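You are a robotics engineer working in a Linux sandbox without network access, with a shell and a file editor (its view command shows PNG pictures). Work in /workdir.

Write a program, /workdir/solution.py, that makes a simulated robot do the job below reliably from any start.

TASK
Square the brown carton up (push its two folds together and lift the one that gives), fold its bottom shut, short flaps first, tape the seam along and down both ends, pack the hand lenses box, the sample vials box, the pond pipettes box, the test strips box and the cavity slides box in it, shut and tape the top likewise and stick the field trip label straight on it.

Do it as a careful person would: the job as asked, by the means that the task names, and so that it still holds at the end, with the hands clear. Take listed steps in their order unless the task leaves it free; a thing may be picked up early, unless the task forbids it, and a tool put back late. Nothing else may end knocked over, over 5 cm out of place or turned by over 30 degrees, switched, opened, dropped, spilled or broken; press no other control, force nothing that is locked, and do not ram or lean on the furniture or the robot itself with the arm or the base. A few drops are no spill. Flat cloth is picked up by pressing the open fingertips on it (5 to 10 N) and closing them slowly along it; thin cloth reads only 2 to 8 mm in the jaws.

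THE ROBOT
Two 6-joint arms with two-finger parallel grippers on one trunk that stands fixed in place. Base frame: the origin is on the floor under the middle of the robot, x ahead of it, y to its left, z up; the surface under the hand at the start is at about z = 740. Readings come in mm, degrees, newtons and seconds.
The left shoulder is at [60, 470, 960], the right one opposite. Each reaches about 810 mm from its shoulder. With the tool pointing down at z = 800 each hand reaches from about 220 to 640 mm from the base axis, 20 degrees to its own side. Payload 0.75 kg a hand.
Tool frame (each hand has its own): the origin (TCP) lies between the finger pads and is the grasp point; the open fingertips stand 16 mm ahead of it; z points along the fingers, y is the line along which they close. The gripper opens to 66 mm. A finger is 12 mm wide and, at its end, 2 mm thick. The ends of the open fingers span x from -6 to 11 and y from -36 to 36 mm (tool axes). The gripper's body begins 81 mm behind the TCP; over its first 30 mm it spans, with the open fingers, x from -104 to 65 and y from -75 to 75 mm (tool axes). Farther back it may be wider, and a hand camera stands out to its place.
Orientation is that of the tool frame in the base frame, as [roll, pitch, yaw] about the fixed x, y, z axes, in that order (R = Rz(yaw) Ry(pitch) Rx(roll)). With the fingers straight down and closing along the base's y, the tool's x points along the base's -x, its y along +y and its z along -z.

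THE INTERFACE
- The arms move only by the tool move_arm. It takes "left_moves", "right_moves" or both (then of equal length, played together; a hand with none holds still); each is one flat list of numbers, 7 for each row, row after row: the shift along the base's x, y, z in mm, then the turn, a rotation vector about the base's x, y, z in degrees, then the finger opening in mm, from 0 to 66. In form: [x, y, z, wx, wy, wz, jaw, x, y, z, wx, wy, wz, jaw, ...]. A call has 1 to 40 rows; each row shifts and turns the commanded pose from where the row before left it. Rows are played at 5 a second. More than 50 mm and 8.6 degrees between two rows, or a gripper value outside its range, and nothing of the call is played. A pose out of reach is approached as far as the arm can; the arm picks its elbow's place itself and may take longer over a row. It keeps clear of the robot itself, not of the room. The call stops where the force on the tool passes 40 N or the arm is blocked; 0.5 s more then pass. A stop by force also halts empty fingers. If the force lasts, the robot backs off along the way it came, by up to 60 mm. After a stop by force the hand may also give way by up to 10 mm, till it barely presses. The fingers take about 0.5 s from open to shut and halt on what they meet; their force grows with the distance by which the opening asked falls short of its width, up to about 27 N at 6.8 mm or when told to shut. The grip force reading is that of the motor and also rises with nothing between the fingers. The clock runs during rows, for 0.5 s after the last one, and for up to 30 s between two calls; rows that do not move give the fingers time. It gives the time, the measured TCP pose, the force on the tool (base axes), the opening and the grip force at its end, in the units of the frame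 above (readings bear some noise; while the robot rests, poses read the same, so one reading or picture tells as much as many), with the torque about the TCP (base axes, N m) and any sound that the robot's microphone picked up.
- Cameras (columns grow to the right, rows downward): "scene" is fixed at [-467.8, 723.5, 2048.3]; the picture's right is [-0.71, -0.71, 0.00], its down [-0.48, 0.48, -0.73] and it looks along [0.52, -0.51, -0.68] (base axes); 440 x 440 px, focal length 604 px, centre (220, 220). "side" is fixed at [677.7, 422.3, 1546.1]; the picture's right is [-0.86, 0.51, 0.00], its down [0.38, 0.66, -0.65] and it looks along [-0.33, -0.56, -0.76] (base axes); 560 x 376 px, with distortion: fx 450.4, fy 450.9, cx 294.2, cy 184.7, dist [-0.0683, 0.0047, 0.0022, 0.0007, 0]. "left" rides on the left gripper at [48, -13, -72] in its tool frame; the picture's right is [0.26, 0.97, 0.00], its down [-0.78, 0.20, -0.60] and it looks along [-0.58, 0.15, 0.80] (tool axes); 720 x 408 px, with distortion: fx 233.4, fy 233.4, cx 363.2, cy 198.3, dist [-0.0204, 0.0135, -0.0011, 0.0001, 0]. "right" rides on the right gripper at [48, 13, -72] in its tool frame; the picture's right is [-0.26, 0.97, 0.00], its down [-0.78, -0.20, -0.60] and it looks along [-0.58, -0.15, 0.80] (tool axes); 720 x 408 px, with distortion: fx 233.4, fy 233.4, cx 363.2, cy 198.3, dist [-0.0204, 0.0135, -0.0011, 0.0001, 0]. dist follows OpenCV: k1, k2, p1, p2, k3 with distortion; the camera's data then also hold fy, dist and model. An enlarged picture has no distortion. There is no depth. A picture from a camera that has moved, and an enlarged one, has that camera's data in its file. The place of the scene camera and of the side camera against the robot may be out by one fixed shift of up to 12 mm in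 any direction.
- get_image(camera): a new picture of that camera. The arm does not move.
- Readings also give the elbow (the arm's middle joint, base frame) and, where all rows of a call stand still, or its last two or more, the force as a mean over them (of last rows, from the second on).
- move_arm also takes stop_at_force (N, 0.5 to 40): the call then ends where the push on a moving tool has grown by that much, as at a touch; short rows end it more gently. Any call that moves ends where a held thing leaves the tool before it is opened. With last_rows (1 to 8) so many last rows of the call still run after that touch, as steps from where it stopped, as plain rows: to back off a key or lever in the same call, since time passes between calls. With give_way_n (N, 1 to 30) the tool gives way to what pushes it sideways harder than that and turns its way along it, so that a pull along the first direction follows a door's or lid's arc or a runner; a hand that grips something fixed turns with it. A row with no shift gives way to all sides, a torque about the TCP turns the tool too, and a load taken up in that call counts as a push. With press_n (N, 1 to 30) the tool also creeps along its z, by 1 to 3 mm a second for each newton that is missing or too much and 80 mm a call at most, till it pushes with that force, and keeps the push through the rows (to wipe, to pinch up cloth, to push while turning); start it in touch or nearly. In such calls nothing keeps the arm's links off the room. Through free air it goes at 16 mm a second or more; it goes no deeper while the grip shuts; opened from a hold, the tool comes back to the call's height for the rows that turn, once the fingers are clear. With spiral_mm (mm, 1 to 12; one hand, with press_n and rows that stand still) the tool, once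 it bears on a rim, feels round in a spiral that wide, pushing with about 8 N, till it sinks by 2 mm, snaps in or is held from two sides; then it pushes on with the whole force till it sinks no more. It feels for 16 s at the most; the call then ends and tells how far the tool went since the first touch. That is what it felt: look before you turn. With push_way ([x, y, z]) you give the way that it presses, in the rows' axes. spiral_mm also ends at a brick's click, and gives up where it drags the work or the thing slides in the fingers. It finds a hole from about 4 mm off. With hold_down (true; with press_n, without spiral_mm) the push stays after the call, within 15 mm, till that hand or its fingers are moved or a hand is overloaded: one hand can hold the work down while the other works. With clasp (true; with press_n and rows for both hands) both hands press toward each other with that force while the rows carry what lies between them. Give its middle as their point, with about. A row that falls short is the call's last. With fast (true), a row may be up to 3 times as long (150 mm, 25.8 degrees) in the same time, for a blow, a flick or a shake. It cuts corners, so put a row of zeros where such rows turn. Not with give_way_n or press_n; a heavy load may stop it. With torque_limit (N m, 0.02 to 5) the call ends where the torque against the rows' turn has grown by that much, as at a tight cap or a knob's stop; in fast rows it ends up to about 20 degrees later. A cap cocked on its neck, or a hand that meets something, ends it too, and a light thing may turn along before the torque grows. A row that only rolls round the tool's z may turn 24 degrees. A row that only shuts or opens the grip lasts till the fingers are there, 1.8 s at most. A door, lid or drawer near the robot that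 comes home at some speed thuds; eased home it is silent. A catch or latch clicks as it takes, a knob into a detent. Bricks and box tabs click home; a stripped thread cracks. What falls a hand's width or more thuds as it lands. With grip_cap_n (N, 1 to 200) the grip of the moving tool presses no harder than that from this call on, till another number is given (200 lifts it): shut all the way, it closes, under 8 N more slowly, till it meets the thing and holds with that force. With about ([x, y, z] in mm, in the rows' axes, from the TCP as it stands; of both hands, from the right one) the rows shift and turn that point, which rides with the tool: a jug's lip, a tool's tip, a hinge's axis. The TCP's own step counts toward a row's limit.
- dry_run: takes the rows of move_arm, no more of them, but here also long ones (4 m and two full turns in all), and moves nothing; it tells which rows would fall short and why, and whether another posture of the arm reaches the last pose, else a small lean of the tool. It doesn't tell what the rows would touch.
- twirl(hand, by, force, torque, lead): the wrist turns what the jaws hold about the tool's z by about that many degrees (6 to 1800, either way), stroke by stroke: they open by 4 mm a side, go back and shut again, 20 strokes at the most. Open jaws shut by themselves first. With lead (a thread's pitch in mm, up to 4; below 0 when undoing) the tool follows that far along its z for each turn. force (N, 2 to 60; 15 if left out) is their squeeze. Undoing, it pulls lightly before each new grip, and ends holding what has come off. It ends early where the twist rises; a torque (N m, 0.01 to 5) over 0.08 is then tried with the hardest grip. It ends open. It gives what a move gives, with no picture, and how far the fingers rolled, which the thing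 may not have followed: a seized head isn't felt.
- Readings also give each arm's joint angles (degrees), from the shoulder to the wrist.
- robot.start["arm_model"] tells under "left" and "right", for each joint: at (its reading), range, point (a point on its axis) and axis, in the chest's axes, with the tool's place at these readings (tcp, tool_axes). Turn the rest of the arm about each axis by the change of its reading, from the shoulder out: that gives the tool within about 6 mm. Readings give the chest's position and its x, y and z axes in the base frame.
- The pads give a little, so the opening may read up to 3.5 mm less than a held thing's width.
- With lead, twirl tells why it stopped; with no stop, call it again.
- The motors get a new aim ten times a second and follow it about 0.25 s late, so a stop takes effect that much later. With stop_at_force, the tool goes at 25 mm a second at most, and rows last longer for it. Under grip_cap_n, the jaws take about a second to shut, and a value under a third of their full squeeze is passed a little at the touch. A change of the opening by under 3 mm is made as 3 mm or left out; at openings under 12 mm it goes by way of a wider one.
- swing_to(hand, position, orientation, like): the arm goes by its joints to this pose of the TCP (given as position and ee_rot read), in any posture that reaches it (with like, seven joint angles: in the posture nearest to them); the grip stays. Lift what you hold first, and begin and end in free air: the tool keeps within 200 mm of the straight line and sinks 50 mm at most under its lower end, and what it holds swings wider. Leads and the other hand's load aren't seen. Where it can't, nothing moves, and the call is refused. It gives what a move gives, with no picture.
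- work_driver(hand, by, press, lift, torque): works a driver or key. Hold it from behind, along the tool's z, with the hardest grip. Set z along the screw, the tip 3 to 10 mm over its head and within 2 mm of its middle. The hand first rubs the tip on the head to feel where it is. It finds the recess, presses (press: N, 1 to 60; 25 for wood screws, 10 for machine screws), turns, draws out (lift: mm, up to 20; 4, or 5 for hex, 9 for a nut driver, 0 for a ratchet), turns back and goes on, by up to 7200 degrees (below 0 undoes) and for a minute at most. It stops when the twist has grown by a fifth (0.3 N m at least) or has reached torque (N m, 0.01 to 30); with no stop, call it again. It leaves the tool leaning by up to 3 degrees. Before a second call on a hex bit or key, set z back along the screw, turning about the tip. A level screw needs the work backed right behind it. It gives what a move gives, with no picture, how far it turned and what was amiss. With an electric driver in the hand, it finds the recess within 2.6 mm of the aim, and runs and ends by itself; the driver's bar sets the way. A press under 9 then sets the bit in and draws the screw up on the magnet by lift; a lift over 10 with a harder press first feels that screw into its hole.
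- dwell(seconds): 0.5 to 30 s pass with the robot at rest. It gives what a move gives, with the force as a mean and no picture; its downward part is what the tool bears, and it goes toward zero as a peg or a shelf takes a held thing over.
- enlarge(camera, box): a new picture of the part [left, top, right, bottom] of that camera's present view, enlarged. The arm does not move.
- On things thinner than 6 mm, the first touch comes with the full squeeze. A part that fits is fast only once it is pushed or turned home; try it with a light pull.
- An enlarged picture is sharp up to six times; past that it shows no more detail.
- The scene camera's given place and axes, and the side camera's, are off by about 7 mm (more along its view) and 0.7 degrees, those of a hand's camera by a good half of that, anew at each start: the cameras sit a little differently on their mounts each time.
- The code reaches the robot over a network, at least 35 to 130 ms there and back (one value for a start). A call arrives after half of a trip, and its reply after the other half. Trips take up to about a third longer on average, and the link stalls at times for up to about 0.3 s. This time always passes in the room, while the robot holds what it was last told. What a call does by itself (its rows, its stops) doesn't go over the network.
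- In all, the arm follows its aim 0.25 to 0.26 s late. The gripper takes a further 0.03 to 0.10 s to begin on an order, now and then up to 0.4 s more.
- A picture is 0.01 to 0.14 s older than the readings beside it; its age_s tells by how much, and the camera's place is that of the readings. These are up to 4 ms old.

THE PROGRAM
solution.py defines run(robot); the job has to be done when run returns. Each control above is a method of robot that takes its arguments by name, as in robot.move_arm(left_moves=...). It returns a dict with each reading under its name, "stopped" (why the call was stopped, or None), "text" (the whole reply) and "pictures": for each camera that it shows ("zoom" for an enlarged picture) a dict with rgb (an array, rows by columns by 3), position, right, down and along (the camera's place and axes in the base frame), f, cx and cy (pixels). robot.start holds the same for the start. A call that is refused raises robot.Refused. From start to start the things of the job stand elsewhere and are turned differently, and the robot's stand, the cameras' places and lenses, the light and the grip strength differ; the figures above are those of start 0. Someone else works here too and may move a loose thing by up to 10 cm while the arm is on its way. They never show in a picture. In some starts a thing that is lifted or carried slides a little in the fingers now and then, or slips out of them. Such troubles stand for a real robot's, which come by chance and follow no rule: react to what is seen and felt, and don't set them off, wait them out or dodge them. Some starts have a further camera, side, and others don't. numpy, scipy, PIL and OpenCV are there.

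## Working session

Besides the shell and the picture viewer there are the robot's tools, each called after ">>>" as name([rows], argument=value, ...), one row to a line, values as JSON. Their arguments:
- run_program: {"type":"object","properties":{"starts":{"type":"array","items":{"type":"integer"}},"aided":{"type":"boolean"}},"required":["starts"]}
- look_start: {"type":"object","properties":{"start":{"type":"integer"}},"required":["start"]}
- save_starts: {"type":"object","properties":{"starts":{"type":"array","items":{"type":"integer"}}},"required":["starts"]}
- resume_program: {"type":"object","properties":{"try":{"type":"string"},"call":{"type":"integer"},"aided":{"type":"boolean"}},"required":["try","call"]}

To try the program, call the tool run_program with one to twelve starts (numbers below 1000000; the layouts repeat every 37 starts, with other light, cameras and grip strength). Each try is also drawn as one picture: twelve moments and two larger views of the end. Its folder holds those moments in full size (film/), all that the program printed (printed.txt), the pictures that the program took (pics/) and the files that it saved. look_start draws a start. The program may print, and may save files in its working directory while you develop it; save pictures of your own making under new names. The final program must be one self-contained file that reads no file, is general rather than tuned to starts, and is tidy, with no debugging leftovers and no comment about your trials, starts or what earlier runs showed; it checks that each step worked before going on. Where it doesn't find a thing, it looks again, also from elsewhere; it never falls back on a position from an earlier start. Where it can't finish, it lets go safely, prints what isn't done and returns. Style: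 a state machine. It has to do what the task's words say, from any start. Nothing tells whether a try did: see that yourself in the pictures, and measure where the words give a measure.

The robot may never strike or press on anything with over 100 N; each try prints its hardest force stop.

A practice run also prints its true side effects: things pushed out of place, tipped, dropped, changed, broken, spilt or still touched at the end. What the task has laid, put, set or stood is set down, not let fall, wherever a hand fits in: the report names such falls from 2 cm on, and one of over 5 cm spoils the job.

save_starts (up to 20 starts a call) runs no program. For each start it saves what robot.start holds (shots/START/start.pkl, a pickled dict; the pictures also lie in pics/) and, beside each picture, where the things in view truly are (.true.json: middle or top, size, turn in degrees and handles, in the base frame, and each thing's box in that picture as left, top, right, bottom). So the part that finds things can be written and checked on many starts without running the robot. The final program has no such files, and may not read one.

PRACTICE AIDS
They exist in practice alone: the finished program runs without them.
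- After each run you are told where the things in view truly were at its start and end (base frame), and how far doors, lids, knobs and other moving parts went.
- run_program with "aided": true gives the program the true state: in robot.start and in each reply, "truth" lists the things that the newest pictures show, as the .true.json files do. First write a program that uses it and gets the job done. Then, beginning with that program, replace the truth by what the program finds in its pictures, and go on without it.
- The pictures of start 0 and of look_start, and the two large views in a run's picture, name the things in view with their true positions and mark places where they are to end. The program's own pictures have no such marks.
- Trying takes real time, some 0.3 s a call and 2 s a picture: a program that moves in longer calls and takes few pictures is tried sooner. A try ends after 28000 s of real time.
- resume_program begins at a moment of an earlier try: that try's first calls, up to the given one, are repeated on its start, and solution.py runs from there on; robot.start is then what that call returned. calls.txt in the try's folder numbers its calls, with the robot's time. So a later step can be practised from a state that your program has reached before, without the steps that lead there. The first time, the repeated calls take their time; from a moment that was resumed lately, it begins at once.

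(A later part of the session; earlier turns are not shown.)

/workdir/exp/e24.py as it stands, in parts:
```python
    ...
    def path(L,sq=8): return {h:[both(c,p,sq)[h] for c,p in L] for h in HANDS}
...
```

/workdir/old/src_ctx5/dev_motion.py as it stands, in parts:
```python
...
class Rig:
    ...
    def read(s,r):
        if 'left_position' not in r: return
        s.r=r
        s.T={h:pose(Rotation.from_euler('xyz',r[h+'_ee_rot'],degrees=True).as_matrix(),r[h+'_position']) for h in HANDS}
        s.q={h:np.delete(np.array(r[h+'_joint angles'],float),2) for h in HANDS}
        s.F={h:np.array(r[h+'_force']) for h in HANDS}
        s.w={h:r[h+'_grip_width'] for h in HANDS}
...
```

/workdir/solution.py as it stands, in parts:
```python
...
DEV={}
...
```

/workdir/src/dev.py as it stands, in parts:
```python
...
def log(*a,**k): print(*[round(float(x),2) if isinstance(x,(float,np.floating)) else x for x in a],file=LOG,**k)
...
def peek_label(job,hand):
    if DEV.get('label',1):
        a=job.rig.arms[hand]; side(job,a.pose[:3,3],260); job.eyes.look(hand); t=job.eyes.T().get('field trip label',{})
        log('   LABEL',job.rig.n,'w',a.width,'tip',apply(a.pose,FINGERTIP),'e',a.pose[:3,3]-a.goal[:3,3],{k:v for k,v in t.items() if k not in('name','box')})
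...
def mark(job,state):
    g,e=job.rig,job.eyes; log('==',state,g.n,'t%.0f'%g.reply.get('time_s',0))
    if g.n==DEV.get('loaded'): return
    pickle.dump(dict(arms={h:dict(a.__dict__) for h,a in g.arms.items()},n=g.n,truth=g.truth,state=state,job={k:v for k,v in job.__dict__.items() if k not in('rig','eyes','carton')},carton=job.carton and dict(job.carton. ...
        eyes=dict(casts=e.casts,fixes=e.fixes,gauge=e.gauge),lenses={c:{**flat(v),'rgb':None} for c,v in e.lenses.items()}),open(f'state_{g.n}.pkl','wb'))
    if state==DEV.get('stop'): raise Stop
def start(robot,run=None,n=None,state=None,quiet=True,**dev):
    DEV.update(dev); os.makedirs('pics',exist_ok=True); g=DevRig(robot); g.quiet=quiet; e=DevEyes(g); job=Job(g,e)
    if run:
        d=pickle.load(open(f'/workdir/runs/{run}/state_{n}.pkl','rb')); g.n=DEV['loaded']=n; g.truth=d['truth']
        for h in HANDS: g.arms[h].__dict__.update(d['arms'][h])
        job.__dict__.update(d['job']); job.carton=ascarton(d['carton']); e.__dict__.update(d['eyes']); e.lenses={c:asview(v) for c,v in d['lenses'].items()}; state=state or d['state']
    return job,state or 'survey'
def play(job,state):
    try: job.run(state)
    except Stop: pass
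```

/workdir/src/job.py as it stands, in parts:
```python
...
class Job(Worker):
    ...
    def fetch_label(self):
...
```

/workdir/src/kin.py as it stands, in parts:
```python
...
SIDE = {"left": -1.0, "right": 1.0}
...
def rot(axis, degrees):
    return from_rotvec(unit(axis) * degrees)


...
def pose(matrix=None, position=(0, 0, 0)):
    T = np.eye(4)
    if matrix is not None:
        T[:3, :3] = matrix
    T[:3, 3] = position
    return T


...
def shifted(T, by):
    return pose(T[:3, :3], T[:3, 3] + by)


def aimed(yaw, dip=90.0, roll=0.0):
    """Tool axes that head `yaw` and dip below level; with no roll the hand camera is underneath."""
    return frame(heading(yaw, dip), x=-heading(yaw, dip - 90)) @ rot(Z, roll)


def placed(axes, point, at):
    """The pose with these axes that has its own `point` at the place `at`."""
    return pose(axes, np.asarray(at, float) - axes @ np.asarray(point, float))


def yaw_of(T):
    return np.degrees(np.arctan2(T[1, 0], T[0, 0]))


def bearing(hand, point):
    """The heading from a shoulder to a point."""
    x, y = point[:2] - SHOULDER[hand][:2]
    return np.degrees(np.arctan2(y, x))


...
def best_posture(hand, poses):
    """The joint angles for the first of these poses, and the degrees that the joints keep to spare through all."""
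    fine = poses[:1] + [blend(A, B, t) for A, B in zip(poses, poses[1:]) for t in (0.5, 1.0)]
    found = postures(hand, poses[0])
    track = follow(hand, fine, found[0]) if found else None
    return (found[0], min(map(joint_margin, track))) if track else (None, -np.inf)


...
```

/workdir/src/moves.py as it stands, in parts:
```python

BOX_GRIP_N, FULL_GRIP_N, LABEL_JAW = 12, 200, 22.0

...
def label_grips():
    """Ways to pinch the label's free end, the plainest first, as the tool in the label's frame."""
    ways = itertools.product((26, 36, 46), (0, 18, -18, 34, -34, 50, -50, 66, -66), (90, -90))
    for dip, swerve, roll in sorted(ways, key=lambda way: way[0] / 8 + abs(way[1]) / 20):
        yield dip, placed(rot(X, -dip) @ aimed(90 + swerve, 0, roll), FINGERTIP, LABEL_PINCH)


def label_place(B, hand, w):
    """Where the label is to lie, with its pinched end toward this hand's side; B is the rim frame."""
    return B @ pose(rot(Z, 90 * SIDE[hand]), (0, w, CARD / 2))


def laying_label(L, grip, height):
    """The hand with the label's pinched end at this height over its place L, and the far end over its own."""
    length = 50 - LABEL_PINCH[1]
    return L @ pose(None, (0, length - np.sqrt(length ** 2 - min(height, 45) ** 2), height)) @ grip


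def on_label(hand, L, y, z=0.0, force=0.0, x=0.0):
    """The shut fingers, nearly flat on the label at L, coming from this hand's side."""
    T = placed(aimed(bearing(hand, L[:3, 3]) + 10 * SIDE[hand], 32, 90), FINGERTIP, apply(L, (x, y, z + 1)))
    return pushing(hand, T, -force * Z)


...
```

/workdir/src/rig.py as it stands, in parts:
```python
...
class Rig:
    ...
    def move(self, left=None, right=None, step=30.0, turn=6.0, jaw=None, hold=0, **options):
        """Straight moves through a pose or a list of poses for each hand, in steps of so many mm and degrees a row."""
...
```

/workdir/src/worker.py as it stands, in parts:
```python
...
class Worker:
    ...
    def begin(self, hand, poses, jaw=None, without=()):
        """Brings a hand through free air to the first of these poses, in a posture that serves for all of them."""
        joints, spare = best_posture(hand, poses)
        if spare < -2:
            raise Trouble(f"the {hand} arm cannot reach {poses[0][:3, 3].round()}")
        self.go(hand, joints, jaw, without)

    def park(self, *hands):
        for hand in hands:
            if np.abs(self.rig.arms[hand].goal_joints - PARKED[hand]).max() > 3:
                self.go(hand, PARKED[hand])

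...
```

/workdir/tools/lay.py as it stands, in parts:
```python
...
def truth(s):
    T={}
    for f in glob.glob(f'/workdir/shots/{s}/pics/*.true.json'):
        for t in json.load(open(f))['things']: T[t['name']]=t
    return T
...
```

```bash
cd /workdir && sed -n 360,700p src/job.py; cat src/dev.py
```

```text
            if clearance(apply(self.boxes[name], skin(-size / 2, size / 2)), [zone]) < 0:
                spots = [vec(x, y, TABLE + size[2] / 2) for y in range(190, 431, 40) for x in np.arange(self.edge + 65, 541, 40)]
                places = [pose(rot(Z, bearing("left", at)), at) for at in spots]
                points, others = skin(-size / 2 + (0, 0, size[2]), size / 2), self.things(name)[1:]
                self.shift_box(name, [T for T in places if clearance(apply(T, points), others) > 35])

    def pack_boxes(self):
        """Packs one box; the left hand first brings it to where the right one can take it upright."""
        name = next((name for name in BOXES if name in self.boxes), None)
        if name is None:
            self.park(*HANDS)
            return "fold_short_flaps"

        def plan(T):
            places = [packed(self.carton.rim, name) @ pose(rot(Z, turn)) for turn in (0, 180)]
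            return self.plan_carry("right", name, T, places, packing=True)

        if not plan(self.boxes[name]):
            relay = vec(max(self.edge + 42, 270), 70, TABLE + BOXES[name][2] / 2)
            self.clear(block(pose(None, relay), (-58, -70, -30), (58, 70, 30)), but=name)
            spots = [pose(rot(Z, yaw), relay + (x, y, 0)) for x, y in ((0, 0), (0, -8), (0, 10), (-10, 0)) for yaw in (85, 110, 60)]
            self.shift_box(name, [T @ pose(rot(Z, turn)) for T in spots if plan(T) for turn in (0, 180)])
        if not plan(self.boxes[name]):
            raise Trouble(f"the right hand cannot take the {name} box")
        grab, held, place = plan(self.boxes[name])
        self.park("left")
        self.take_box("right", name, grab, held)
        place = inverse(self.carton.rim) @ place
        self.set_box("right", self.confirm_carton() @ place, 125.0)
        self.packed[name] = self.boxes.pop(name)
        self.done.add(f"pack the {name} box")
        self.measure_carton()
        peek(self)  # dev
        return "pack_boxes"

    # Shutting the upper end

    def fold_short_flaps(self):
        """Folds both short flaps in, and leaves the right fingers standing between their edges to hold them."""
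        rig, flaps = self.rig, self.carton.upper
        left, right = flaps["left"], flaps["right"]
        w, shares = np.interp(flaps["far"], [-45, 0], [33, 19]), np.linspace(0, 1, 10)

        def arcs(B):
            return ([on_left_flap(B, a, force=np.interp(a - left, [0, 20], [0, 5])) for a in left + shares * (93 - left)],
                    [on_right_flap(B, a, w, force=np.interp(a - right, [0, 20], [0, 4.5])) for a in right + shares * (93 - right)])

        B = self.carton.rim
        lefts, rights = arcs(B)
        self.begin("left", [on_left_flap(B, left, 45)] + lefts, 30.0)
        self.begin("right", [shifted(on_right_flap(B, right, w, 14), 50 * Z)] + rights + [wedge(B, OPEN / 2, -36, w=w)], OPEN)
        B = self.confirm_carton()
        lefts, rights = arcs(B)
        rig.move(left=on_left_flap(B, left, 6), right=on_right_flap(B, right, w, 6), step=15, hold=1)
        rig.settle(*HANDS)
        rig.move(left=lefts, right=rights, step=9, hold=1)
        self.carton = self.carton.folded(left=63, right=63)
        B = self.measure_carton(self.carton.folded(left=100, right=100))
        rig.move(right=[wedge(B, u, z, -5 * Z, w) for u, z in ((42, -16), (31, -24), (31, -35))], step=5, hold=1)
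        depth = apply(inverse(B) @ rig.right.pose, FINGERTIP)[2]
        log("   tip", apply(inverse(B) @ rig.right.pose, FINGERTIP))  # dev
        if depth > -22:
            raise Trouble("the short flaps do not go down")
        B = self.measure_carton()
        rig.move(right=wedge(B, OPEN / 2, -31, -4 * Z, w), step=4, hold=1)
        rig.move(left=[on_left_flap(B, 85, 10), shifted(on_left_flap(B, 60, 50), 40 * Z)], step=15)
        self.measure_carton()
        self.busy.add("right")
        return "fold_near_flap"

    def pinch_long_flap(self, hand, angle):
        B = self.carton.rim
        self.begin(hand, [on_long_flap(hand, B, angle, 150, 65)] + [on_long_flap(hand, B, a) for a in (angle, 30, 78)], 44.0)
        self.rig.move(**{hand: [on_long_flap(hand, B, angle, 125), on_long_flap(hand, B, angle)]}, step=20, hold=1)
        self.rig.settle(hand, tries=1, within=1.5)
        width = self.rig.grip(hand, SHUT, grip_cap_n=FULL_GRIP_N)
        log("   pinch", hand, width)  # dev
        if width < 1:
            raise Trouble("the long flap is not in the jaws")

    def fold_near_flap(self):
        """Folds the near long flap over the short ones: by its edge while the carton is light, else by a push."""
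        rig, B, near = self.rig, self.carton.rim, self.carton.upper["near"]
        w, wedged = np.interp(self.carton.upper["far"], [-45, 0], [36, 24]), "right" in self.busy
        if self.carton.end == "bottom":
            self.pinch_long_flap("left", near)
            arc = [on_long_flap("left", B, a) for a in np.linspace(near, 78, 8)[1:]]
        else:
            arc = [on_near_flap(B, a, force=np.interp(a - near, [0, 20], [0, 4.5])) for a in np.linspace(near, 90, 11)]
            self.begin("left", [shifted(on_near_flap(B, near, 22), 60 * Z)] + arc, SHUT)
            rig.move(left=on_near_flap(B, near, 14), step=20)
        if wedged:
            rig.move(right=wedge(B, OPEN / 2, -29, -4 * Z, w, 12), step=4, turn=2)
        rig.move(left=arc, step=8, hold=1)
        self.carton = self.carton.folded(near=78, left=88, right=88)
        peek(self)  # dev
        if wedged:
            rig.move(right=wedge(B, OPEN / 2, -20, w=w), jaw={"right": 54}, step=3)
            rig.move(right=wedge(B, OPEN / 2, 100, w=w))
        self.busy.clear()
        self.measure_carton(flaps=25.0)
        if min(self.carton.upper[side] for side in ("left", "right")) < 72 or self.carton.upper["near"] < 50:
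            raise Trouble("the near flap does not lie over the short ones")
        return "fold_far_flap"

    def fold_far_flap(self):
        rig, B, far = self.rig, self.carton.rim, self.carton.upper["far"]
        self.pinch_long_flap("right", far)
        rig.move(right=[on_long_flap("right", B, a) for a in np.linspace(far, 78, 11)[1:]], step=10, hold=1)
        if self.carton.end == "bottom":
            rig.move(left=[on_long_flap("left", B, a) for a in (68, 58, 48)], step=10)
            rig.grip("left", 24)
            rig.move(left=[on_long_flap("left", B, 48, 130), shifted(on_long_flap("left", B, 48, 150), 40 * Z)], step=20)
        else:
            rig.move(left=shifted(rig.left.pose, 70 * Z), step=15)
        self.carton = self.carton.folded(near=45, far=45)
        self.begin("left", [holding_down(B, 12, z) for z in (75, 0)], SHUT)
        rig.move(left=holding_down(B, 12, 12, -4 * Z), step=10)
        rig.grip("right", 10)
        rig.move(right=on_long_flap("right", B, 78, 150), step=10)
        rig.move(left=holding_down(B, 12, 0, -12 * Z), right=shifted(on_long_flap("right", B, 78, 170), 90 * Z), step=20, hold=1)
        return "check_flaps"

    def hold_flaps(self):
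        B = self.carton.rim
        self.begin("left", [holding_down(B, 12, z) for z in (75, 0)], SHUT)
        self.rig.move(left=[holding_down(B, 12, 15), holding_down(B, 12, 0, -12 * Z)], step=10, hold=1)
        return "check_flaps"

    def check_flaps(self):
        self.busy.add("left")
        B = self.measure_carton(self.carton.with_flaps((90, 90, 90, 90)), flaps=25.0)
        proud = self.rig.left.pose[2, 3] - holding_down(B, 12)[2, 3]
        log("   proud", proud)  # dev
        if proud > 8 or min(self.carton.upper.values()) < 70:
            raise Trouble("the flaps do not lie flat")
        self.carton = self.carton.with_flaps((90, 90, 90, 90))
        self.done.add(f"fold the {self.carton.end} shut")
        return "fetch_gun"

    # The tape

    @property
    def hold(self):
        """The gun's pose in the right tool frame, but for its play between the pads."""
        return gun_in_hand(*(self.hang * (1, 0, 1, 1, 1)))

    def watch_gun(self, unsure=False):
        if abs(self.rig.right.width - 22) > 4:
            raise Trouble("the gun has left the jaws")
        hang = self.eyes.gun_in_hand(self.hang, unsure)
        if hang is not None:
            self.hang, self.load["right"] = hang, apply(gun_in_hand(*hang), GUN_SKIN)
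        elif unsure:
            raise Trouble("the gun does not show in the jaws")

    def fetch_gun(self):
        """Lifts the gun about its nose and lets it swing in the jaws till it hangs nearly along the fingers."""
        rig, before = self.rig, self.gun
        self.begin("right", [shifted(lifting_gun(before, 0), 110 * Z)] + [lifting_gun(before, a) for a in (0, 60)], 45.0)
        self.gun = G = self.find_level("gun", before)
        low, high = lifting_gun(G, 0), shifted(lifting_gun(G, 60), 110 * Z)
        self.begin("right", [shifted(low, 110 * Z), low, high], 45.0)
        rig.move(right=[shifted(low, 40 * Z), shifted(low, 2 * Z)], step=20, hold=1)
        if abs(rig.grip("right", SHUT, grip_cap_n=FULL_GRIP_N) - 22) > 3:
            raise Trouble("the gun's handle is not in the jaws")
        self.hang = np.zeros(5)
        rig.move(right=[lifting_gun(G, a) for a in (10, 20, 30, 40, 50, 60)] + [high], step=20)

        def tilted(angle):
            return placed(rot(G[:3, 1], -angle) @ high[:3, :3], PINCH, apply(high, PINCH) - 60 * G[:3, 0])

        for tilt in (32, 38, 44, 50):
            rig.move(right=tilted(tilt), turn=3, hold=3)
            self.watch_gun(unsure=True)
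            if self.hang[0] > 11:
                break
        rig.move(right=tilted(self.hang[0]), turn=3)
        return "tape_seam"

    def tape_seam(self):
        """Rolls the tape up the left wall, along the seam and down the right wall, and cuts it there."""
        rig, B = self.rig, self.carton.rim
        end, top = LONG / 2 + CARD + ROLLER_RADIUS, CARD / 2 + ROLLER_RADIUS

        def gun(u, z, rake, push=0.0, way=0.0):
            """The roller at (u, z), pushing toward the right turned down by `way` degrees."""
            return carrying_gun(gun_on_seam(B, u, z, rake), self.hold, B[:3, :3] @ rot(Y, way) @ X * push)

        def roll(*stops, step=8):
            rig.move(right=[gun(*stop) for stop in stops], step=step, turn=4, hold=1)
            trace_gun(self, stops[-1], B)  # dev

        aside = 25 * B[:3, 1]
        rig.move(right=[shifted(gun(190, 55, 62), aside), shifted(gun(0, 70, 55), aside), shifted(gun(-90, 60, 55), aside),
                        gun(-end - 25, 25, 64), gun(-end - 22, -20, 78)], step=24, turn=4, hold=1)
        self.watch_gun(unsure=True)
        B = self.confirm_carton(flaps=0.0)
        rig.sounds.clear()
        roll((-end - 8, -46, 83), step=10)
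        if self.carton.end == "bottom":
            rig.move(left=holding_down(B, 12, 0, vec(-2, 0, -19)))
        roll((-end, -46, 83, 6), step=3)
        roll((-end, -22, 81, 6), (-end, -4, 78, 6))
        low = np.clip(-4 - apply(inverse(B) @ rig.right.pose @ self.hold, GUN_ROLLER)[2], -3, 8)
        roll((-118, 5 + low, 77, 5, 15), (-113, 9 + low, 77, 4, 30), (-108, 13 + low, 76, 3.7, 40), (-102, top + low, 76, 3.7, 55),
             (-92, top + low / 2, 75, 5, 70), (-86, top, 75, 6, 85), step=4)
        rig.move(left=[holding_down(B, 12, 0, -3 * Z), holding_down(B, 12, 20), holding_down(B, -48, 25),
                       holding_down(B, -48, 0, -12 * Z)], step=12, hold=1)
        roll((-40, top, 58, 6, 90), (30, top, 36, 6, 90), (90, top, 14, 6, 90), step=12)
        self.watch_gun()
        B = self.measure_carton(flaps=0.0)
        roll((104, top, 12, 3.5, 90), (118, 9, 12, 2.5, 90), (127, 0, 12), (127, -20, 12), step=4)
        B = shifted(B, -6 * B[:3, 1])
        roll((end, -26, 14, 4.5, 180), step=3)
        roll((end, -36, 18, 4.5, 180), (end, -50, 25, 4.5, 180))
        roll((end, -52, 45, 4.5, 180), (end, -54, 54, 4.5, 180), (end + 2, -54, 62, 4.5, 180))
        roll((end + 30, -50, 60), (end + 60, 20, 70), step=15)
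        rig.move(left=[holding_down(B, -48, 0, -3 * Z), holding_down(B, -48, 60)])
        self.busy.clear()
        return "put_gun_back"

    def return_gun(self):
        """Takes the gun away from the carton and lays it where it was, if it is still in the jaws."""
        rig, G = self.rig, self.gun

        def lowering(angle, lift=0.0):
            T = shifted(lifting_gun(G, angle), -self.hang[3] * rot(G[:3, 1], angle) @ G[:3, 0])
            return placed(rot(G[:3, 1], -angle * 0.5) @ T[:3, :3], PINCH, apply(T, PINCH) + Z * lift)

        if clearance(apply(rig.right.goal @ self.hold, GUN_SKIN), self.things("gun")) < 25:
            with contextlib.suppress(Trouble):
                rig.move(right=shifted(rig.right.goal, 70 * Z), step=12)
            rig.right.restart()
        if abs(rig.right.width - 22) < 4:
            self.begin("right", [lowering(62, 70), lowering(62), lowering(0)], without=["gun"])
            rig.move(right=[lowering(a, 4) for a in (62, 50, 40, 30, 20, 10, 0)], step=16, hold=1)
            rig.grip("right", 45)
            rig.move(right=lowering(0, 110))
        self.hang = None
        self.load.pop("right", None)

    def put_gun_back(self):
        self.return_gun()
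        self.gun = self.find_level("gun", self.gun)
        return "check_tape"

    def check_tape(self):
        """Looks at both end walls and at the seam between them."""
        self.park("left")
        self.eyes.seen = []
        for hand in HANDS:
            self.begin(hand, [facing_end_wall(hand, self.carton.rim)], OPEN)
            self.eyes.glance(self.carton.rim[:3, 3], 360, keep=True)
        self.carton = self.eyes.carton(self.carton, flaps=25.0, doubt=5.0) or self.carton
        bare = self.eyes.bare_places(self.carton)
        if bare or min(self.carton.upper.values()) < 70:
            raise Trouble("the tape does not hold " + (", ".join(bare) or "the flaps"))
        self.carton = self.carton.with_flaps((90, 90, 90, 90))
        self.done.add(f"tape the {self.carton.end}")
        return "turn_upright" if self.carton.end == "bottom" else "fetch_label"

    # The label

    def plan_label(self):
        """A hand, a grip and a side of the seam that serve at the feeder and on the carton."""
        B, fingers = self.carton.rim, hand_skin(LABEL_JAW)
        at_feeder, at_carton = self.things("label"), self.things()
        for dip, grip in label_grips():
            pick = self.label @ grip
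            taking = [pick @ pose(None, -45 * Z), pick, shifted(pick, 70 * Z)]
            if min(clearance(apply(T, fingers), at_feeder) for T in taking) < 4:
                continue
            for hand, w in itertools.product(HANDS[::-1], (35, -35)):
                laying = [laying_label(label_place(B, hand, w), grip, height) for height in (90, 3)]
                if (min(best_posture(hand, poses)[1] for poses in (taking, laying)) > 4
                        and clearance(apply(laying[1], HAND_SKIN), at_carton) > 6):
                    return hand, grip, w
        raise Trouble("no hand can take the label")

    def fetch_label(self):
        rig = self.rig
        self.park(*HANDS)
        self.label = self.find_level("label", self.label)
        hand, grip, w = plan = self.plan_label()
        log("   label plan", hand, w, grip[:3, 2] * 10)  # dev
        before = self.label
        self.begin(hand, [before @ grip @ pose(None, -45 * Z), before @ grip], LABEL_JAW)
        self.busy.add(hand)
        self.label = self.find_level("label", before)
        if gap(before, self.label)[0] > 14:
            raise Trouble("the label is not where it was")
        pick = self.label @ grip
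        rig.move(**{hand: pick @ pose(None, -20 * Z)}, step=10, hold=1)
        rig.settle(hand)
        rig.move(**{hand: pick}, step=5, hold=1)
        rig.settle(hand)
        peek_label(self, hand)  # dev
        rig.grip(hand, SHUT, grip_cap_n=FULL_GRIP_N)
        peek_label(self, hand)  # dev
        back = -self.label[:3, 1]
        rig.move(**{hand: [shifted(pick, 15 * Z), shifted(pick, 50 * Z + 10 * back), shifted(pick, 100 * Z + 10 * back)]}, step=8)
        peek_label(self, hand)  # dev
        self.label_plan, self.load[hand] = plan, apply(inverse(grip), skin((-32, -50, -60), (32, 50, 0)))
        return "stick_label"

    def stick_label(self):
        """Lays the label on from its far end; the other hand holds that down, and then presses all of it on."""
        rig, (hand, grip, w) = self.rig, self.label_plan
        other = OTHER[hand]
        self.begin(hand, [laying_label(label_place(self.carton.rim, hand, w), grip, height) for height in (90, 3)])
        L = label_place(self.confirm_carton(flaps=0.0), hand, w)
        rig.move(**{hand: laying_label(L, grip, 60)}, step=10, hold=1)
        rig.settle(hand)
        peek_label(self, hand)  # dev
        rig.move(**{hand: [laying_label(L, grip, height) for height in (45, 30, 15, 4)]}, step=4, hold=1)
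        peek_label(self, hand)  # dev
        self.begin(other, [on_label(other, L, 30, z) for z in (60, 0)], SHUT)
        rig.move(**{other: [on_label(other, L, 30, 10), on_label(other, L, 30, force=6)]}, step=6, hold=1)
        peek_label(self, hand)  # dev
        rig.grip(hand, 8)
        away = laying_label(L, grip, 4) @ pose(None, -40 * Z)
        rig.move(**{hand: [away, shifted(away, 80 * Z)]}, step=6)
        self.label_plan = None
        self.load.pop(hand)
        peek_label(self, hand)  # dev
        self.park(hand)
        rig.move(**{other: [on_label(other, L, y, force=6) for y in (44, -44)]}, step=8, hold=1)
        rig.move(**{other: [on_label(other, L, -44, z) for z in (5, 60)]})
        peek_label(self, other)  # dev
        self.park(other)
        self.done.add("stick the label on")


import os,pickle,time,json,sys
np.set_printoptions(precision=1,suppress=True,linewidth=220)
LOG=open('log.txt','w',buffering=1); DEV={}
def log(*a,**k): print(*[round(float(x),2) if isinstance(x,(float,np.floating)) else x for x in a],file=LOG,**k)
def things(r):
    t=r['truth']
    if isinstance(t,dict): t=t['things']
    return {x['name'].replace('brown carton ',''):x for x in t}
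class DevRig(Rig):
    quiet=True
    def __init__(s,robot):
        robot.start.setdefault('pictures',{}); super().__init__(robot); s.n=0; s.truth=things(robot.start) if robot.start.get('truth') else {}; s.fresh={}; s.reply={}
    def call(s,name,**k):
        s.n+=1; r=super().call(name,**k); s.reply=r
        if name=='move_arm': s.fresh={}
        if r.get('truth'): s.truth.update(things(r)); s.fresh.update(things(r))
        if name=='move_arm':
            hs=[h for h in HANDS if h+'_moves' in k]
            extra=[f'{a}={v}' for a,v in r.items() if not a.startswith(('left_','right_','chest','text','time_s','pictures','stopped','truth')) and 'joints allow' not in a and 'stops so far' not in a]
            if not s.quiet or r['stopped'] or extra: log(s.n,'t%.0f'%r['time_s'],*[f"{h[0]} p{a.pose[:3,3]} e{a.pose[:3,3]-a.goal[:3,3]} F{a.force.round()} w{a.width}" for h in hs for a in [s.arms[h]]],r['stopped'] or '',*extra)
        return r
def flat(v): return {k:x for k,x in v.__dict__.items() if k!='paints'}
def asview(d):
    v=View.__new__(View); v.__dict__.update(cast=np.zeros(2),doubt=.8 if d.get("hand") else 1.5); v.__dict__.update(d); v.paints={}; return v
def ascarton(d):
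    if d is None: return None
    c=Carton.__new__(Carton); c.__dict__.update(d); return c
def true_carton(T,guess):
    from scipy.optimize import least_squares
    fl={e:[T.get(f'{k} {e} flap',{}).get('now',a) for k,a in zip(SIDES,guess.flaps[e])] for e in ('bottom','top')}
    op=[T[k+' wall']['now'] if k!='back' else 180-T[k+' wall']['now'] for k in SIDES[1:] if k+' wall' in T]
    c=guess.but(opening=np.mean(op) if op else guess.opening,**fl)
    def miss(p):
        r=[]
        for k,(W,lo,hi) in c.but(x=p[0],y=p[1],yaw=p[2]).panels().items():
            n='brown carton' if k=='front' else k+' wall' if isinstance(k,str) else f'{k[0]} {k[1]} flap'
            if n in T: r.append(apply(W,(np.array(lo)+hi)/2)-T[n]['centre'])
        return np.ravel(r)
    if len(miss([0,0,0]))<6: return None,0
    f=least_squares(miss,[c.x,c.y,c.yaw]); return c.but(x=f.x[0],y=f.x[1],yaw=f.x[2]),np.abs(f.fun).max()
class DevEyes(Eyes):
    gauge=np.eye(4)
    def look(s,camera,point=None,size=0.):
        v=super().look(camera,point,size)
        if v: v.n=s.rig.n; v.cam=camera; pickle.dump(flat(v),open(f'pics/v{v.n:04d}.pkl','wb'))
        return v
    def T(s):
        G=s.gauge; out={}
        for k,t in s.rig.fresh.items():
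            t=dict(t); out[k]=t
            if 'centre' in t: t['centre']=apply(G,t['centre'])
            if 'yaw' in t: t['yaw']+=yaw_of(G)
            if 'handles' in t: t['handles']=apply(G,t['handles'])
        return out
    def q(s,kind,*a):
        f=s.last; pickle.dump((kind,a,[v.n for v in s.seen],s.T()),open(f'pics/q{s.rig.n:04d}_{len(os.listdir("pics"))}.pkl','wb'))
        return f'#{s.rig.n} '+''.join(v.cam[:2] if not v.hand else v.cam[0].upper() for v in s.seen[-6:])+f' {f.hits} {f.share:.2f} d{f.doubts[:3].max():.1f}'
    def carton(s,guess,**k):
        c=super().carton(guess,**k); tag=s.q('carton',dict(guess.__dict__),k); t,res=true_carton(s.T(),c or guess); F=lambda c:np.round(list(c.upper.values())).astype(int)
        log('   C',tag,*([c.stance[:2],vec(c.x,c.y,c.yaw,c.opening),F(c)] if c else ['NONE']),*(['| err',vec(c.x-t.x,c.y-t.y,c.yaw-t.yaw,c.opening-t.opening),F(t)] if c and t else ['| true',vec(t.x,t.y,t.yaw,t.opening),F(t)] if t else []),'res %.0f'%res if res>5 else '')
        return c
    def lv(s,name,T,tag,per):
        t=s.T().get(name) or (s.rig.truth.get(name) if s.gauge is DevEyes.gauge else None)
        if t and T is not None: s.pairs=getattr(s,'pairs',[])+[(vec(*t['centre']),T[:3,3])]
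        log('   '+name[:12],tag,'NONE' if T is None else vec(*T[:3,3],yaw_of(T)),*(['| err',vec(*(T[:3,3]-t['centre']),wrap(yaw_of(T)-t['yaw'],per)),'tilt %s'%t['tilt'] if t.get('tilt') else ''] if t and T is not None else ['| true',t['centre'],t['yaw'],t.get('tilt')] if t else []))
        return T
    def box(s,name,guess,hiding):
        T=super().box(name,guess,hiding); return s.lv(name+' box',T,s.q('box',name,guess,hiding),180)
    def level_thing(s,kind,guess):
        T=super().level_thing(kind,guess); return s.lv({'gun':'red tape gun','label':'field trip label'}[kind],T,s.q(kind,guess),360)
    def calibrate_fixed(s,parts,points):
        if getattr(s,'pairs',None):
            a,b=(np.array(x)[:,:2] for x in zip(*s.pairs)); A,B=a-a.mean(0),b-b.mean(0); R=rot(Z,np.degrees(np.arctan2((A[:,0]*B[:,1]-A[:,1]*B[:,0]).sum(),(A*B).sum())))
            s.gauge=pose(R,np.append(b.mean(0)-R[:2,:2]@a.mean(0),0)); log('   gauge',yaw_of(s.gauge),apply(s.gauge,(350,-160,0))-(350,-160,0))
        pickle.dump((parts,points),open('pics/parts.pkl','wb')); super().calibrate_fixed(parts,points)
    def true_gun(s):
        t=s.T().get('red tape gun')
        if not t: return None
        I=inverse(s.rig.right.pose); c=apply(I,t['centre']); d=c-apply(I,t['handles'][0])
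        sw=np.degrees(np.arctan2(d[0],d[2])); p=np.degrees(np.arcsin(d[1]/np.linalg.norm(d)))-10.4
        return sw,p,pose(gun_in_hand(sw,p)[:3,:3],c)
    def gun_in_hand(s,guess,unsure=False):
        n=super().gun_in_hand(guess,unsure); tag=s.q('hang',guess,unsure,s.rig.right.pose); t=s.true_gun()
        log('   hang',tag,n,*(['| true',vec(*t[:2]),'roller err',apply(gun_in_hand(*n),GUN_ROLLER)-apply(t[2],GUN_ROLLER)] if t and n is not None else [])); return n
    def box_in_hand(s,hand,name,held):
        H=super().box_in_hand(hand,name,held); tag=s.q('held',hand,name,held); t=s.T().get(name+' box'); P=s.rig.arms[hand].pose
        log('   held',tag,'NONE' if H is None else vec(*apply(held@inverse(H),(0,0,0)),*rotvec((held@inverse(H))[:3,:3])),*(['| true',apply(held@inverse(P),t['centre']),t.get('tilt')] if t else [])); return H
    def bare_places(s,c):
        s.q('tape',dict(c.__dict__)); return super().bare_places(c)
def side(job,P,size):
    e=job.eyes; return next(filter(None,(e.look(c,np.array(P,float),size) for c in ('side','scene') if c in e.lenses)),None)
def peek(job,size=400,always=False):
    if (DEV.get('peek') or always) and job.carton:
        side(job,job.carton.pose[:3,3]+30*Z,size); T=job.eyes.T(); ab=lambda k:''.join(w[0].upper() if w!='bottom' else 'b' for w in k.split()[:2]).replace('T','t').replace('W','w')
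        log('   PEEK',job.rig.n,' '.join(f"{ab(k)}={v['now']:.0f}" for k,v in sorted(T.items()) if 'now' in v),*[f"{k[:4]}{apply(inverse(job.carton.rim),T[k+' box']['centre'])}t{T[k+' box']['tilt']}" for k in job.packed if k+' box' in T])
def trace_gun(job,stop,B):
    if DEV.get('trace'):
        side(job,apply(job.rig.right.pose,(20,0,140)),330); t=job.eyes.true_gun()
        log('   roll',job.rig.n,stop,'w',job.rig.right.width,*([vec(*t[:2]),apply(inverse(B)@job.rig.right.pose@t[2],GUN_ROLLER)] if t else []))
def peek_label(job,hand):
    if DEV.get('label',1):
        a=job.rig.arms[hand]; side(job,a.pose[:3,3],260); job.eyes.look(hand); t=job.eyes.T().get('field trip label',{})
        log('   LABEL',job.rig.n,'w',a.width,'tip',apply(a.pose,FINGERTIP),'e',a.pose[:3,3]-a.goal[:3,3],{k:v for k,v in t.items() if k not in('name','box')})
class Stop(BaseException): pass
def failed(job,state,trouble):
    log('!! TROUBLE',state,job.rig.n,trouble); peek(job,560,True)
    if DEV.get('halt') is not None and sum(job.tries.values())>=DEV['halt']: raise Stop
def mark(job,state):
    g,e=job.rig,job.eyes; log('==',state,g.n,'t%.0f'%g.reply.get('time_s',0))
    if g.n==DEV.get('loaded'): return
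    pickle.dump(dict(arms={h:dict(a.__dict__) for h,a in g.arms.items()},n=g.n,truth=g.truth,state=state,job={k:v for k,v in job.__dict__.items() if k not in('rig','eyes','carton')},carton=job.carton and dict(job.carton.__dict__),
        eyes=dict(casts=e.casts,fixes=e.fixes,gauge=e.gauge),lenses={c:{**flat(v),'rgb':None} for c,v in e.lenses.items()}),open(f'state_{g.n}.pkl','wb'))
    if state==DEV.get('stop'): raise Stop
def start(robot,run=None,n=None,state=None,quiet=True,**dev):
    DEV.update(dev); os.makedirs('pics',exist_ok=True); g=DevRig(robot); g.quiet=quiet; e=DevEyes(g); job=Job(g,e)
    if run:
        d=pickle.load(open(f'/workdir/runs/{run}/state_{n}.pkl','rb')); g.n=DEV['loaded']=n; g.truth=d['truth']
        for h in HANDS: g.arms[h].__dict__.update(d['arms'][h])
        job.__dict__.update(d['job']); job.carton=ascarton(d['carton']); e.__dict__.update(d['eyes']); e.lenses={c:asview(v) for c,v in d['lenses'].items()}; state=state or d['state']
    return job,state or 'survey'
def play(job,state):
    try: job.run(state)
    except Stop: pass
```

```bash
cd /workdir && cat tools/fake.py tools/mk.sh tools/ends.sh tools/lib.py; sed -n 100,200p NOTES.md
```

```text
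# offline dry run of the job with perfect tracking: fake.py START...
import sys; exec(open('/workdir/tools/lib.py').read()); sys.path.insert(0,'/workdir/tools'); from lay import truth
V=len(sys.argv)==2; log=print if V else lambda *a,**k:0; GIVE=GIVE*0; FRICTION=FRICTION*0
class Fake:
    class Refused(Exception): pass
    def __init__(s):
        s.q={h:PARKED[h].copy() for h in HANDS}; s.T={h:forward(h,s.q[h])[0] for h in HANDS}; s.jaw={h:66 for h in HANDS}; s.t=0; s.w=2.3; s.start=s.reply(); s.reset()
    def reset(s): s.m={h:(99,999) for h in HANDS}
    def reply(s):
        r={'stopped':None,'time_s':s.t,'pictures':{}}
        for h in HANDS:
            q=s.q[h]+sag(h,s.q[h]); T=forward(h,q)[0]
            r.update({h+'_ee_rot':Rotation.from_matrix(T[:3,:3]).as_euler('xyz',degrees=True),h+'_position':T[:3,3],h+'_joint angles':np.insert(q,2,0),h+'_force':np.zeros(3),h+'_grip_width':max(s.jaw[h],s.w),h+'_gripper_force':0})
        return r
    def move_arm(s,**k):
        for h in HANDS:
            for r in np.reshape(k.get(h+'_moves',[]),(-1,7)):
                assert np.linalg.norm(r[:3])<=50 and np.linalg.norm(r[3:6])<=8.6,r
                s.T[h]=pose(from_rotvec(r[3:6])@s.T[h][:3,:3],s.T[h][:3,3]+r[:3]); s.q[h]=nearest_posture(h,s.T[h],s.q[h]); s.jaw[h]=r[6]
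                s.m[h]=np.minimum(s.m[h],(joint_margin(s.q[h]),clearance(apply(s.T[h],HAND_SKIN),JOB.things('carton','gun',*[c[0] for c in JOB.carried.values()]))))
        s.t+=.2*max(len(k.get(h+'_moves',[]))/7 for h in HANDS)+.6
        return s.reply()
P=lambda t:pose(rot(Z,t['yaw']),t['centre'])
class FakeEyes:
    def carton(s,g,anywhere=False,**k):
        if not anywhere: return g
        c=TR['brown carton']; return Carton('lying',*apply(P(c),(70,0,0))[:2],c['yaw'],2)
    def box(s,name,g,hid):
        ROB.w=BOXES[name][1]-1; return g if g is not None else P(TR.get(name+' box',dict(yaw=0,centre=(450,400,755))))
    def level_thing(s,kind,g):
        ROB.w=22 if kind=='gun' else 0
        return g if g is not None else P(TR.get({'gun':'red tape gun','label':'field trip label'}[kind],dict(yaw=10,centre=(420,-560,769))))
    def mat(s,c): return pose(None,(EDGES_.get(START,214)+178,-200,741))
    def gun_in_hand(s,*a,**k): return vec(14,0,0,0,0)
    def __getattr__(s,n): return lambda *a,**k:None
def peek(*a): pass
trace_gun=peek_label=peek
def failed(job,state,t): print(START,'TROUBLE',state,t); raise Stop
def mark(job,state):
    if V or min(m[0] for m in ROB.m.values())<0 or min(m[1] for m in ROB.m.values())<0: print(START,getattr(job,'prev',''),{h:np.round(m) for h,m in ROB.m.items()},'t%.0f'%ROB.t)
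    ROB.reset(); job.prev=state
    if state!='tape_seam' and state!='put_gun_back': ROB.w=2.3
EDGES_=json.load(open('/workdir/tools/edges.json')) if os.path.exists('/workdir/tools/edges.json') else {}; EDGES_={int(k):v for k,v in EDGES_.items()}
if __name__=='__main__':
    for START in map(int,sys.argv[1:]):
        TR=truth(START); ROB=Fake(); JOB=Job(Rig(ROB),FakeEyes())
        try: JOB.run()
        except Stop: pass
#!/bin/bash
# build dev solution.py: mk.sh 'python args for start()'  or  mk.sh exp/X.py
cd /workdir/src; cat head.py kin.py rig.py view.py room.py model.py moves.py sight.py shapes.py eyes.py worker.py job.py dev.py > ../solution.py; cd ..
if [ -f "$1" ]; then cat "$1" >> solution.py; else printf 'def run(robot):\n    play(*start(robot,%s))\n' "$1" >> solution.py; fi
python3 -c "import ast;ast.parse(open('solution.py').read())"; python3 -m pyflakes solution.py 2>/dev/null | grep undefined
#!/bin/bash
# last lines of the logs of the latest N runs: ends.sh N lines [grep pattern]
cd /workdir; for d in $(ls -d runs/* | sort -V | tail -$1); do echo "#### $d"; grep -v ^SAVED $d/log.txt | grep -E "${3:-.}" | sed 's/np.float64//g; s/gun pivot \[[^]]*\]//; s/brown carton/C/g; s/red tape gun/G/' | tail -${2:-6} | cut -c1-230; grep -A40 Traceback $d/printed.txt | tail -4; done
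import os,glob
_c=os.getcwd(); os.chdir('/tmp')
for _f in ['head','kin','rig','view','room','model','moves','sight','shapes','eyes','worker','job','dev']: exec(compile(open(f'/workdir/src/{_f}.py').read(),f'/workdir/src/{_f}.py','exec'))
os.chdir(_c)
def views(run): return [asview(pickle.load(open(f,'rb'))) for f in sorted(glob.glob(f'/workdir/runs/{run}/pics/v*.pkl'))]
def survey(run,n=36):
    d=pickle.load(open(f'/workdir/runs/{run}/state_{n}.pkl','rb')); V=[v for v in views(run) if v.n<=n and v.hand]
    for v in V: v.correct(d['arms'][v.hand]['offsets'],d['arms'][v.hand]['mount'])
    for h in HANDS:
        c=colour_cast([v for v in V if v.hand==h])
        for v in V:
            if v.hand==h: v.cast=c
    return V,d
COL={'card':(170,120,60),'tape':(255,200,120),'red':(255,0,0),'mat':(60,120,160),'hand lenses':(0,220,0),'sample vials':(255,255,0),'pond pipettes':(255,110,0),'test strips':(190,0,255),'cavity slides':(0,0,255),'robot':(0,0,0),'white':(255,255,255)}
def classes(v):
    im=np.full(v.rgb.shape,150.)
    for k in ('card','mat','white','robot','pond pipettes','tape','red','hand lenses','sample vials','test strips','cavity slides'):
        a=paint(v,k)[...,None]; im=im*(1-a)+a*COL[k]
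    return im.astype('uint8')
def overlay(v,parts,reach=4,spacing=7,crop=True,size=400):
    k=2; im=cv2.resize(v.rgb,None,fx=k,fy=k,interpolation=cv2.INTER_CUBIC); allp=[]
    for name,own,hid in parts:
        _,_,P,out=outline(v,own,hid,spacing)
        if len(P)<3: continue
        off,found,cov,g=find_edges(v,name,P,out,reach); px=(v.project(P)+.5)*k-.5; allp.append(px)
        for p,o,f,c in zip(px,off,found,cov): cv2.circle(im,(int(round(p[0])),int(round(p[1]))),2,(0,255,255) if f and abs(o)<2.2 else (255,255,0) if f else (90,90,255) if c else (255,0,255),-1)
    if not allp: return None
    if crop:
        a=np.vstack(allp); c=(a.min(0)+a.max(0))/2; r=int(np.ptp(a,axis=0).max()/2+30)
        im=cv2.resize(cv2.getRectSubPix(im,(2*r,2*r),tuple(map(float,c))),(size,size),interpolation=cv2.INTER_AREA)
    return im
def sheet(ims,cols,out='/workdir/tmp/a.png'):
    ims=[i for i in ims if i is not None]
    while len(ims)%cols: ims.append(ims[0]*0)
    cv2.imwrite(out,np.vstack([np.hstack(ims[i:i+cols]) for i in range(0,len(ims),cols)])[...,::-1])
```

```bash
cd /workdir && python3 - <<'E'
import re
p='src/moves.py'; s=open(p).read()
s=s.replace('''    T = placed(aimed(bearing(hand, L[:3, 3]) + 10 * SIDE[hand], 32, 90)''','''    T = placed(aimed(bearing(hand, L[:3, 3]) + 10 * SIDE[hand], 48, 90)''')
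open(p,'w').write(s)
E
time python3 tools/fake.py 8 | cut -c1-150 | tail -50
```

```text
8 fold_far_flap {'left': array([14., 60.]), 'right': array([33., 87.])} t234
   proud -0.009925061566718796
8 check_flaps {'left': array([ 99, 999]), 'right': array([ 99, 999])} t234
8 fetch_gun {'left': array([ 99, 999]), 'right': array([26., 92.])} t252
8 tape_seam {'left': array([11., 45.]), 'right': array([18., 95.])} t296
8 put_gun_back {'left': array([ 99, 999]), 'right': array([27., 94.])} t306
8 check_tape {'left': array([ 13., 124.]), 'right': array([ 48., 142.])} t320
8 turn_upright {'left': array([19., 23.]), 'right': array([ 5., 17.])} t354
8 splay_flaps {'left': array([19., 44.]), 'right': array([13., 82.])} t387
   pick hand lenses [-0.1  0.   0. ]
   put hand lenses [-0.1  0.1  0. ]
   pick hand lenses [-0.  0.  0.]
   put hand lenses [-0.1 -0.1 -0. ]
8 pack_boxes {'left': array([24., 21.]), 'right': array([ 9., 23.])} t437
   pick sample vials [-0.1 -0.  -0.1]
   put sample vials [-0.   0.1  0. ]
   pick sample vials [ 0.  -0.1  0. ]
   put sample vials [ 0.  -0.1 -0.1]
8 pack_boxes {'left': array([28., 22.]), 'right': array([ 9., 25.])} t485
   pick pond pipettes [-0.   0.1 -0.1]
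   put pond pipettes [0. 0. 0.]
   pick pond pipettes [-0.  0.  0.]
   put pond pipettes [-0.  0.  0.]
8 pack_boxes {'left': array([28., 19.]), 'right': array([ 9., 21.])} t532
   pick test strips [-0.   0.1 -0. ]
   put test strips [0.  0.1 0. ]
   pick test strips [ 0. -0.  0.]
   put test strips [-0. -0. -0.]
8 pack_boxes {'left': array([26., 18.]), 'right': array([ 8., 20.])} t580
   pick cavity slides [-0.  0. -0.]
   put cavity slides [ 0.   0.  -0.1]
   pick cavity slides [ 0. -0. -0.]
   put cavity slides [-0.1 -0.  -0. ]
8 pack_boxes {'left': array([ 4., 22.]), 'right': array([ 4., 11.])} t636
8 pack_boxes {'left': array([ 99, 999]), 'right': array([ 46., 200.])} t639
   tip [ -2.  33. -35.]
8 fold_short_flaps {'left': array([24., 87.]), 'right': array([ 37., 100.])} t660
8 fold_near_flap {'left': array([13., 49.]), 'right': array([34., 87.])} t675
   pinch right 2.3
8 fold_far_flap {'left': array([ 7., 38.]), 'right': array([27., 37.])} t703
   proud -0.07424357278887328
8 check_flaps {'left': array([ 99, 999]), 'right': array([ 99, 999])} t703
8 fetch_gun {'left': array([ 99, 999]), 'right': array([26., 92.])} t721
8 tape_seam {'left': array([ 7., 16.]), 'right': array([30., 78.])} t764
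8 put_gun_back {'left': array([ 99, 999]), 'right': array([27., 94.])} t774
8 check_tape {'left': array([19., 73.]), 'right': array([ 48., 136.])} t789
   label plan right 35 [ 0.   6.9 -7.2]
8 fetch_label {'left': array([ 32., 153.]), 'right': array([26., 73.])} t810
stick_label: the left arm cannot reach [ 379. -193.  909.]
8 TROUBLE stick_label the left arm cannot reach [ 379. -193.  909.]
real	0m5.592s
user	0m5.714s
sys	0m0.050s
```

```bash
cd /workdir && python3 - <<'E'
import sys; sys.path.insert(0,'tools')
from lay import truth
for k,v in truth(8).items():
    if 'wall' in k or 'flap' in k: continue
    print(k,{a:b for a,b in v.items() if a not in('name','box')})
E
ls runs | tail -20; ls shots/8 shots/8/pics
```

```text
brown carton {'centre': [390.0, -133.0, 743.0], 'size': [210.0, 91.0, 4.0], 'yaw': -90.0, 'tilt': 0, 'foot_top_z': [741.0, 745.0]}
hand lenses box {'centre': [283.0, 62.0, 756.0], 'size': [86.0, 52.0, 32.0], 'yaw': -134.0, 'tilt': 0, 'foot_top_z': [740.0, 772.0]}
brown carton inside {'top': [350.0, -133.0, 815.0], 'size': [198.0, 128.0], 'yaw': -90.0}
sample vials box {'centre': [438.0, 75.0, 757.0], 'size': [80.0, 54.0, 34.0], 'yaw': 179.0, 'tilt': 0, 'foot_top_z': [740.0, 774.0]}
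pond pipettes box {'centre': [421.0, 240.0, 754.0], 'size': [104.0, 38.0, 28.0], 'yaw': -88.0, 'tilt': 0, 'foot_top_z': [740.0, 768.0]}
test strips box {'centre': [286.0, 250.0, 753.0], 'size': [78.0, 40.0, 26.0], 'yaw': -109.0, 'tilt': 0, 'foot_top_z': [740.0, 766.0]}
cavity slides box {'centre': [590.0, 115.0, 751.0], 'size': [82.0, 32.0, 22.0], 'yaw': 120.0, 'tilt': 0, 'foot_top_z': [740.0, 762.0]}
field trip label {'centre': [598.0, -108.0, 815.0], 'size': [64.0, 100.0, 0.0], 'yaw': -90.0, 'tilt': 0, 'foot_top_z': [814.0, 816.0]}
074_start8
075_start8
076_start8
077_start8
078_start8
079_start8
080_start8
081_start8
082_start18
082_start21
082_start24
082_start8
083_start8
084_start8
085_start8
086_start8
087_start8
088_start8
089_start8
090_start8
shots/8:
pics
start.pkl

shots/8/pics:
000_left.json
000_left.png
000_left.true.json
000_right.json
000_right.png
000_right.true.json
000_scene.json
000_scene.png
000_scene.true.json
000_side.json
000_side.png
000_side.true.json
```

```bash
cd /workdir && sed -i 's/BOX_GRIP_N, FULL_GRIP_N, LABEL_JAW = 12, 200, 22.0/BOX_GRIP_N, FULL_GRIP_N, LABEL_JAW = 12, 200, 32.0/' src/moves.py && cat > exp/l1.py <<'E'
def run(robot):
    job,state=start(robot,stop='clear_site'); play(job,state); DEV['stop']=None
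    rig=job.rig; c=job.carton
    grips=[g for d,g in label_grips() if d==46]
    hand,other='right','left'
    grip=next(g for g in grips if best_posture(hand,[job.label@g@pose(None,-45*Z),job.label@g,laying_label(label_place(pose(rot(Z,c.yaw),(c.x,c.y+50,747)),hand,0),g,3)])[1]>4)
    log('grip',grip[:3,:3]*10)
    job.plan_label=lambda:(hand,grip,0)
    job.fetch_label(); mark(job,'label_held')
    L=label_place(pose(rot(Z,c.yaw),(c.x,c.y+50,747)),hand,0); log('L',L[:3,3],yaw_of(L))
    job.begin(hand,[laying_label(L,grip,h) for h in (110,3)]); peek_label(job,hand)
    for h in (80,60,45,30,15,4):
        rig.move(**{hand:laying_label(L,grip,h)},step=4,hold=1); log('h',h); peek_label(job,hand)
    mark(job,'label_laid')
    rig.grip(hand,8); peek_label(job,hand)
    away=laying_label(L,grip,4)
    rig.move(**{hand:shifted(away,-15*L[:3,1])},step=3,hold=1); peek_label(job,hand)
    rig.move(**{hand:shifted(away,-40*L[:3,1]+40*Z)},step=6,hold=1); peek_label(job,hand)
    rig.grip(hand,0)
    rig.move(**{hand:[on_label(hand,L,0,z) for z in (40,10)]}); rig.move(**{hand:on_label(hand,L,0,force=6)},step=4,hold=1); peek_label(job,hand)
    rig.move(**{hand:[on_label(hand,L,y,force=6) for y in (40,-44)]},step=6,hold=1); peek_label(job,hand)
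    rig.move(**{hand:[on_label(hand,L,-44,z) for z in (5,60)]}); peek_label(job,hand)
    job.park(hand)
E
tools/mk.sh exp/l1.py
```

```text
(no output)
```

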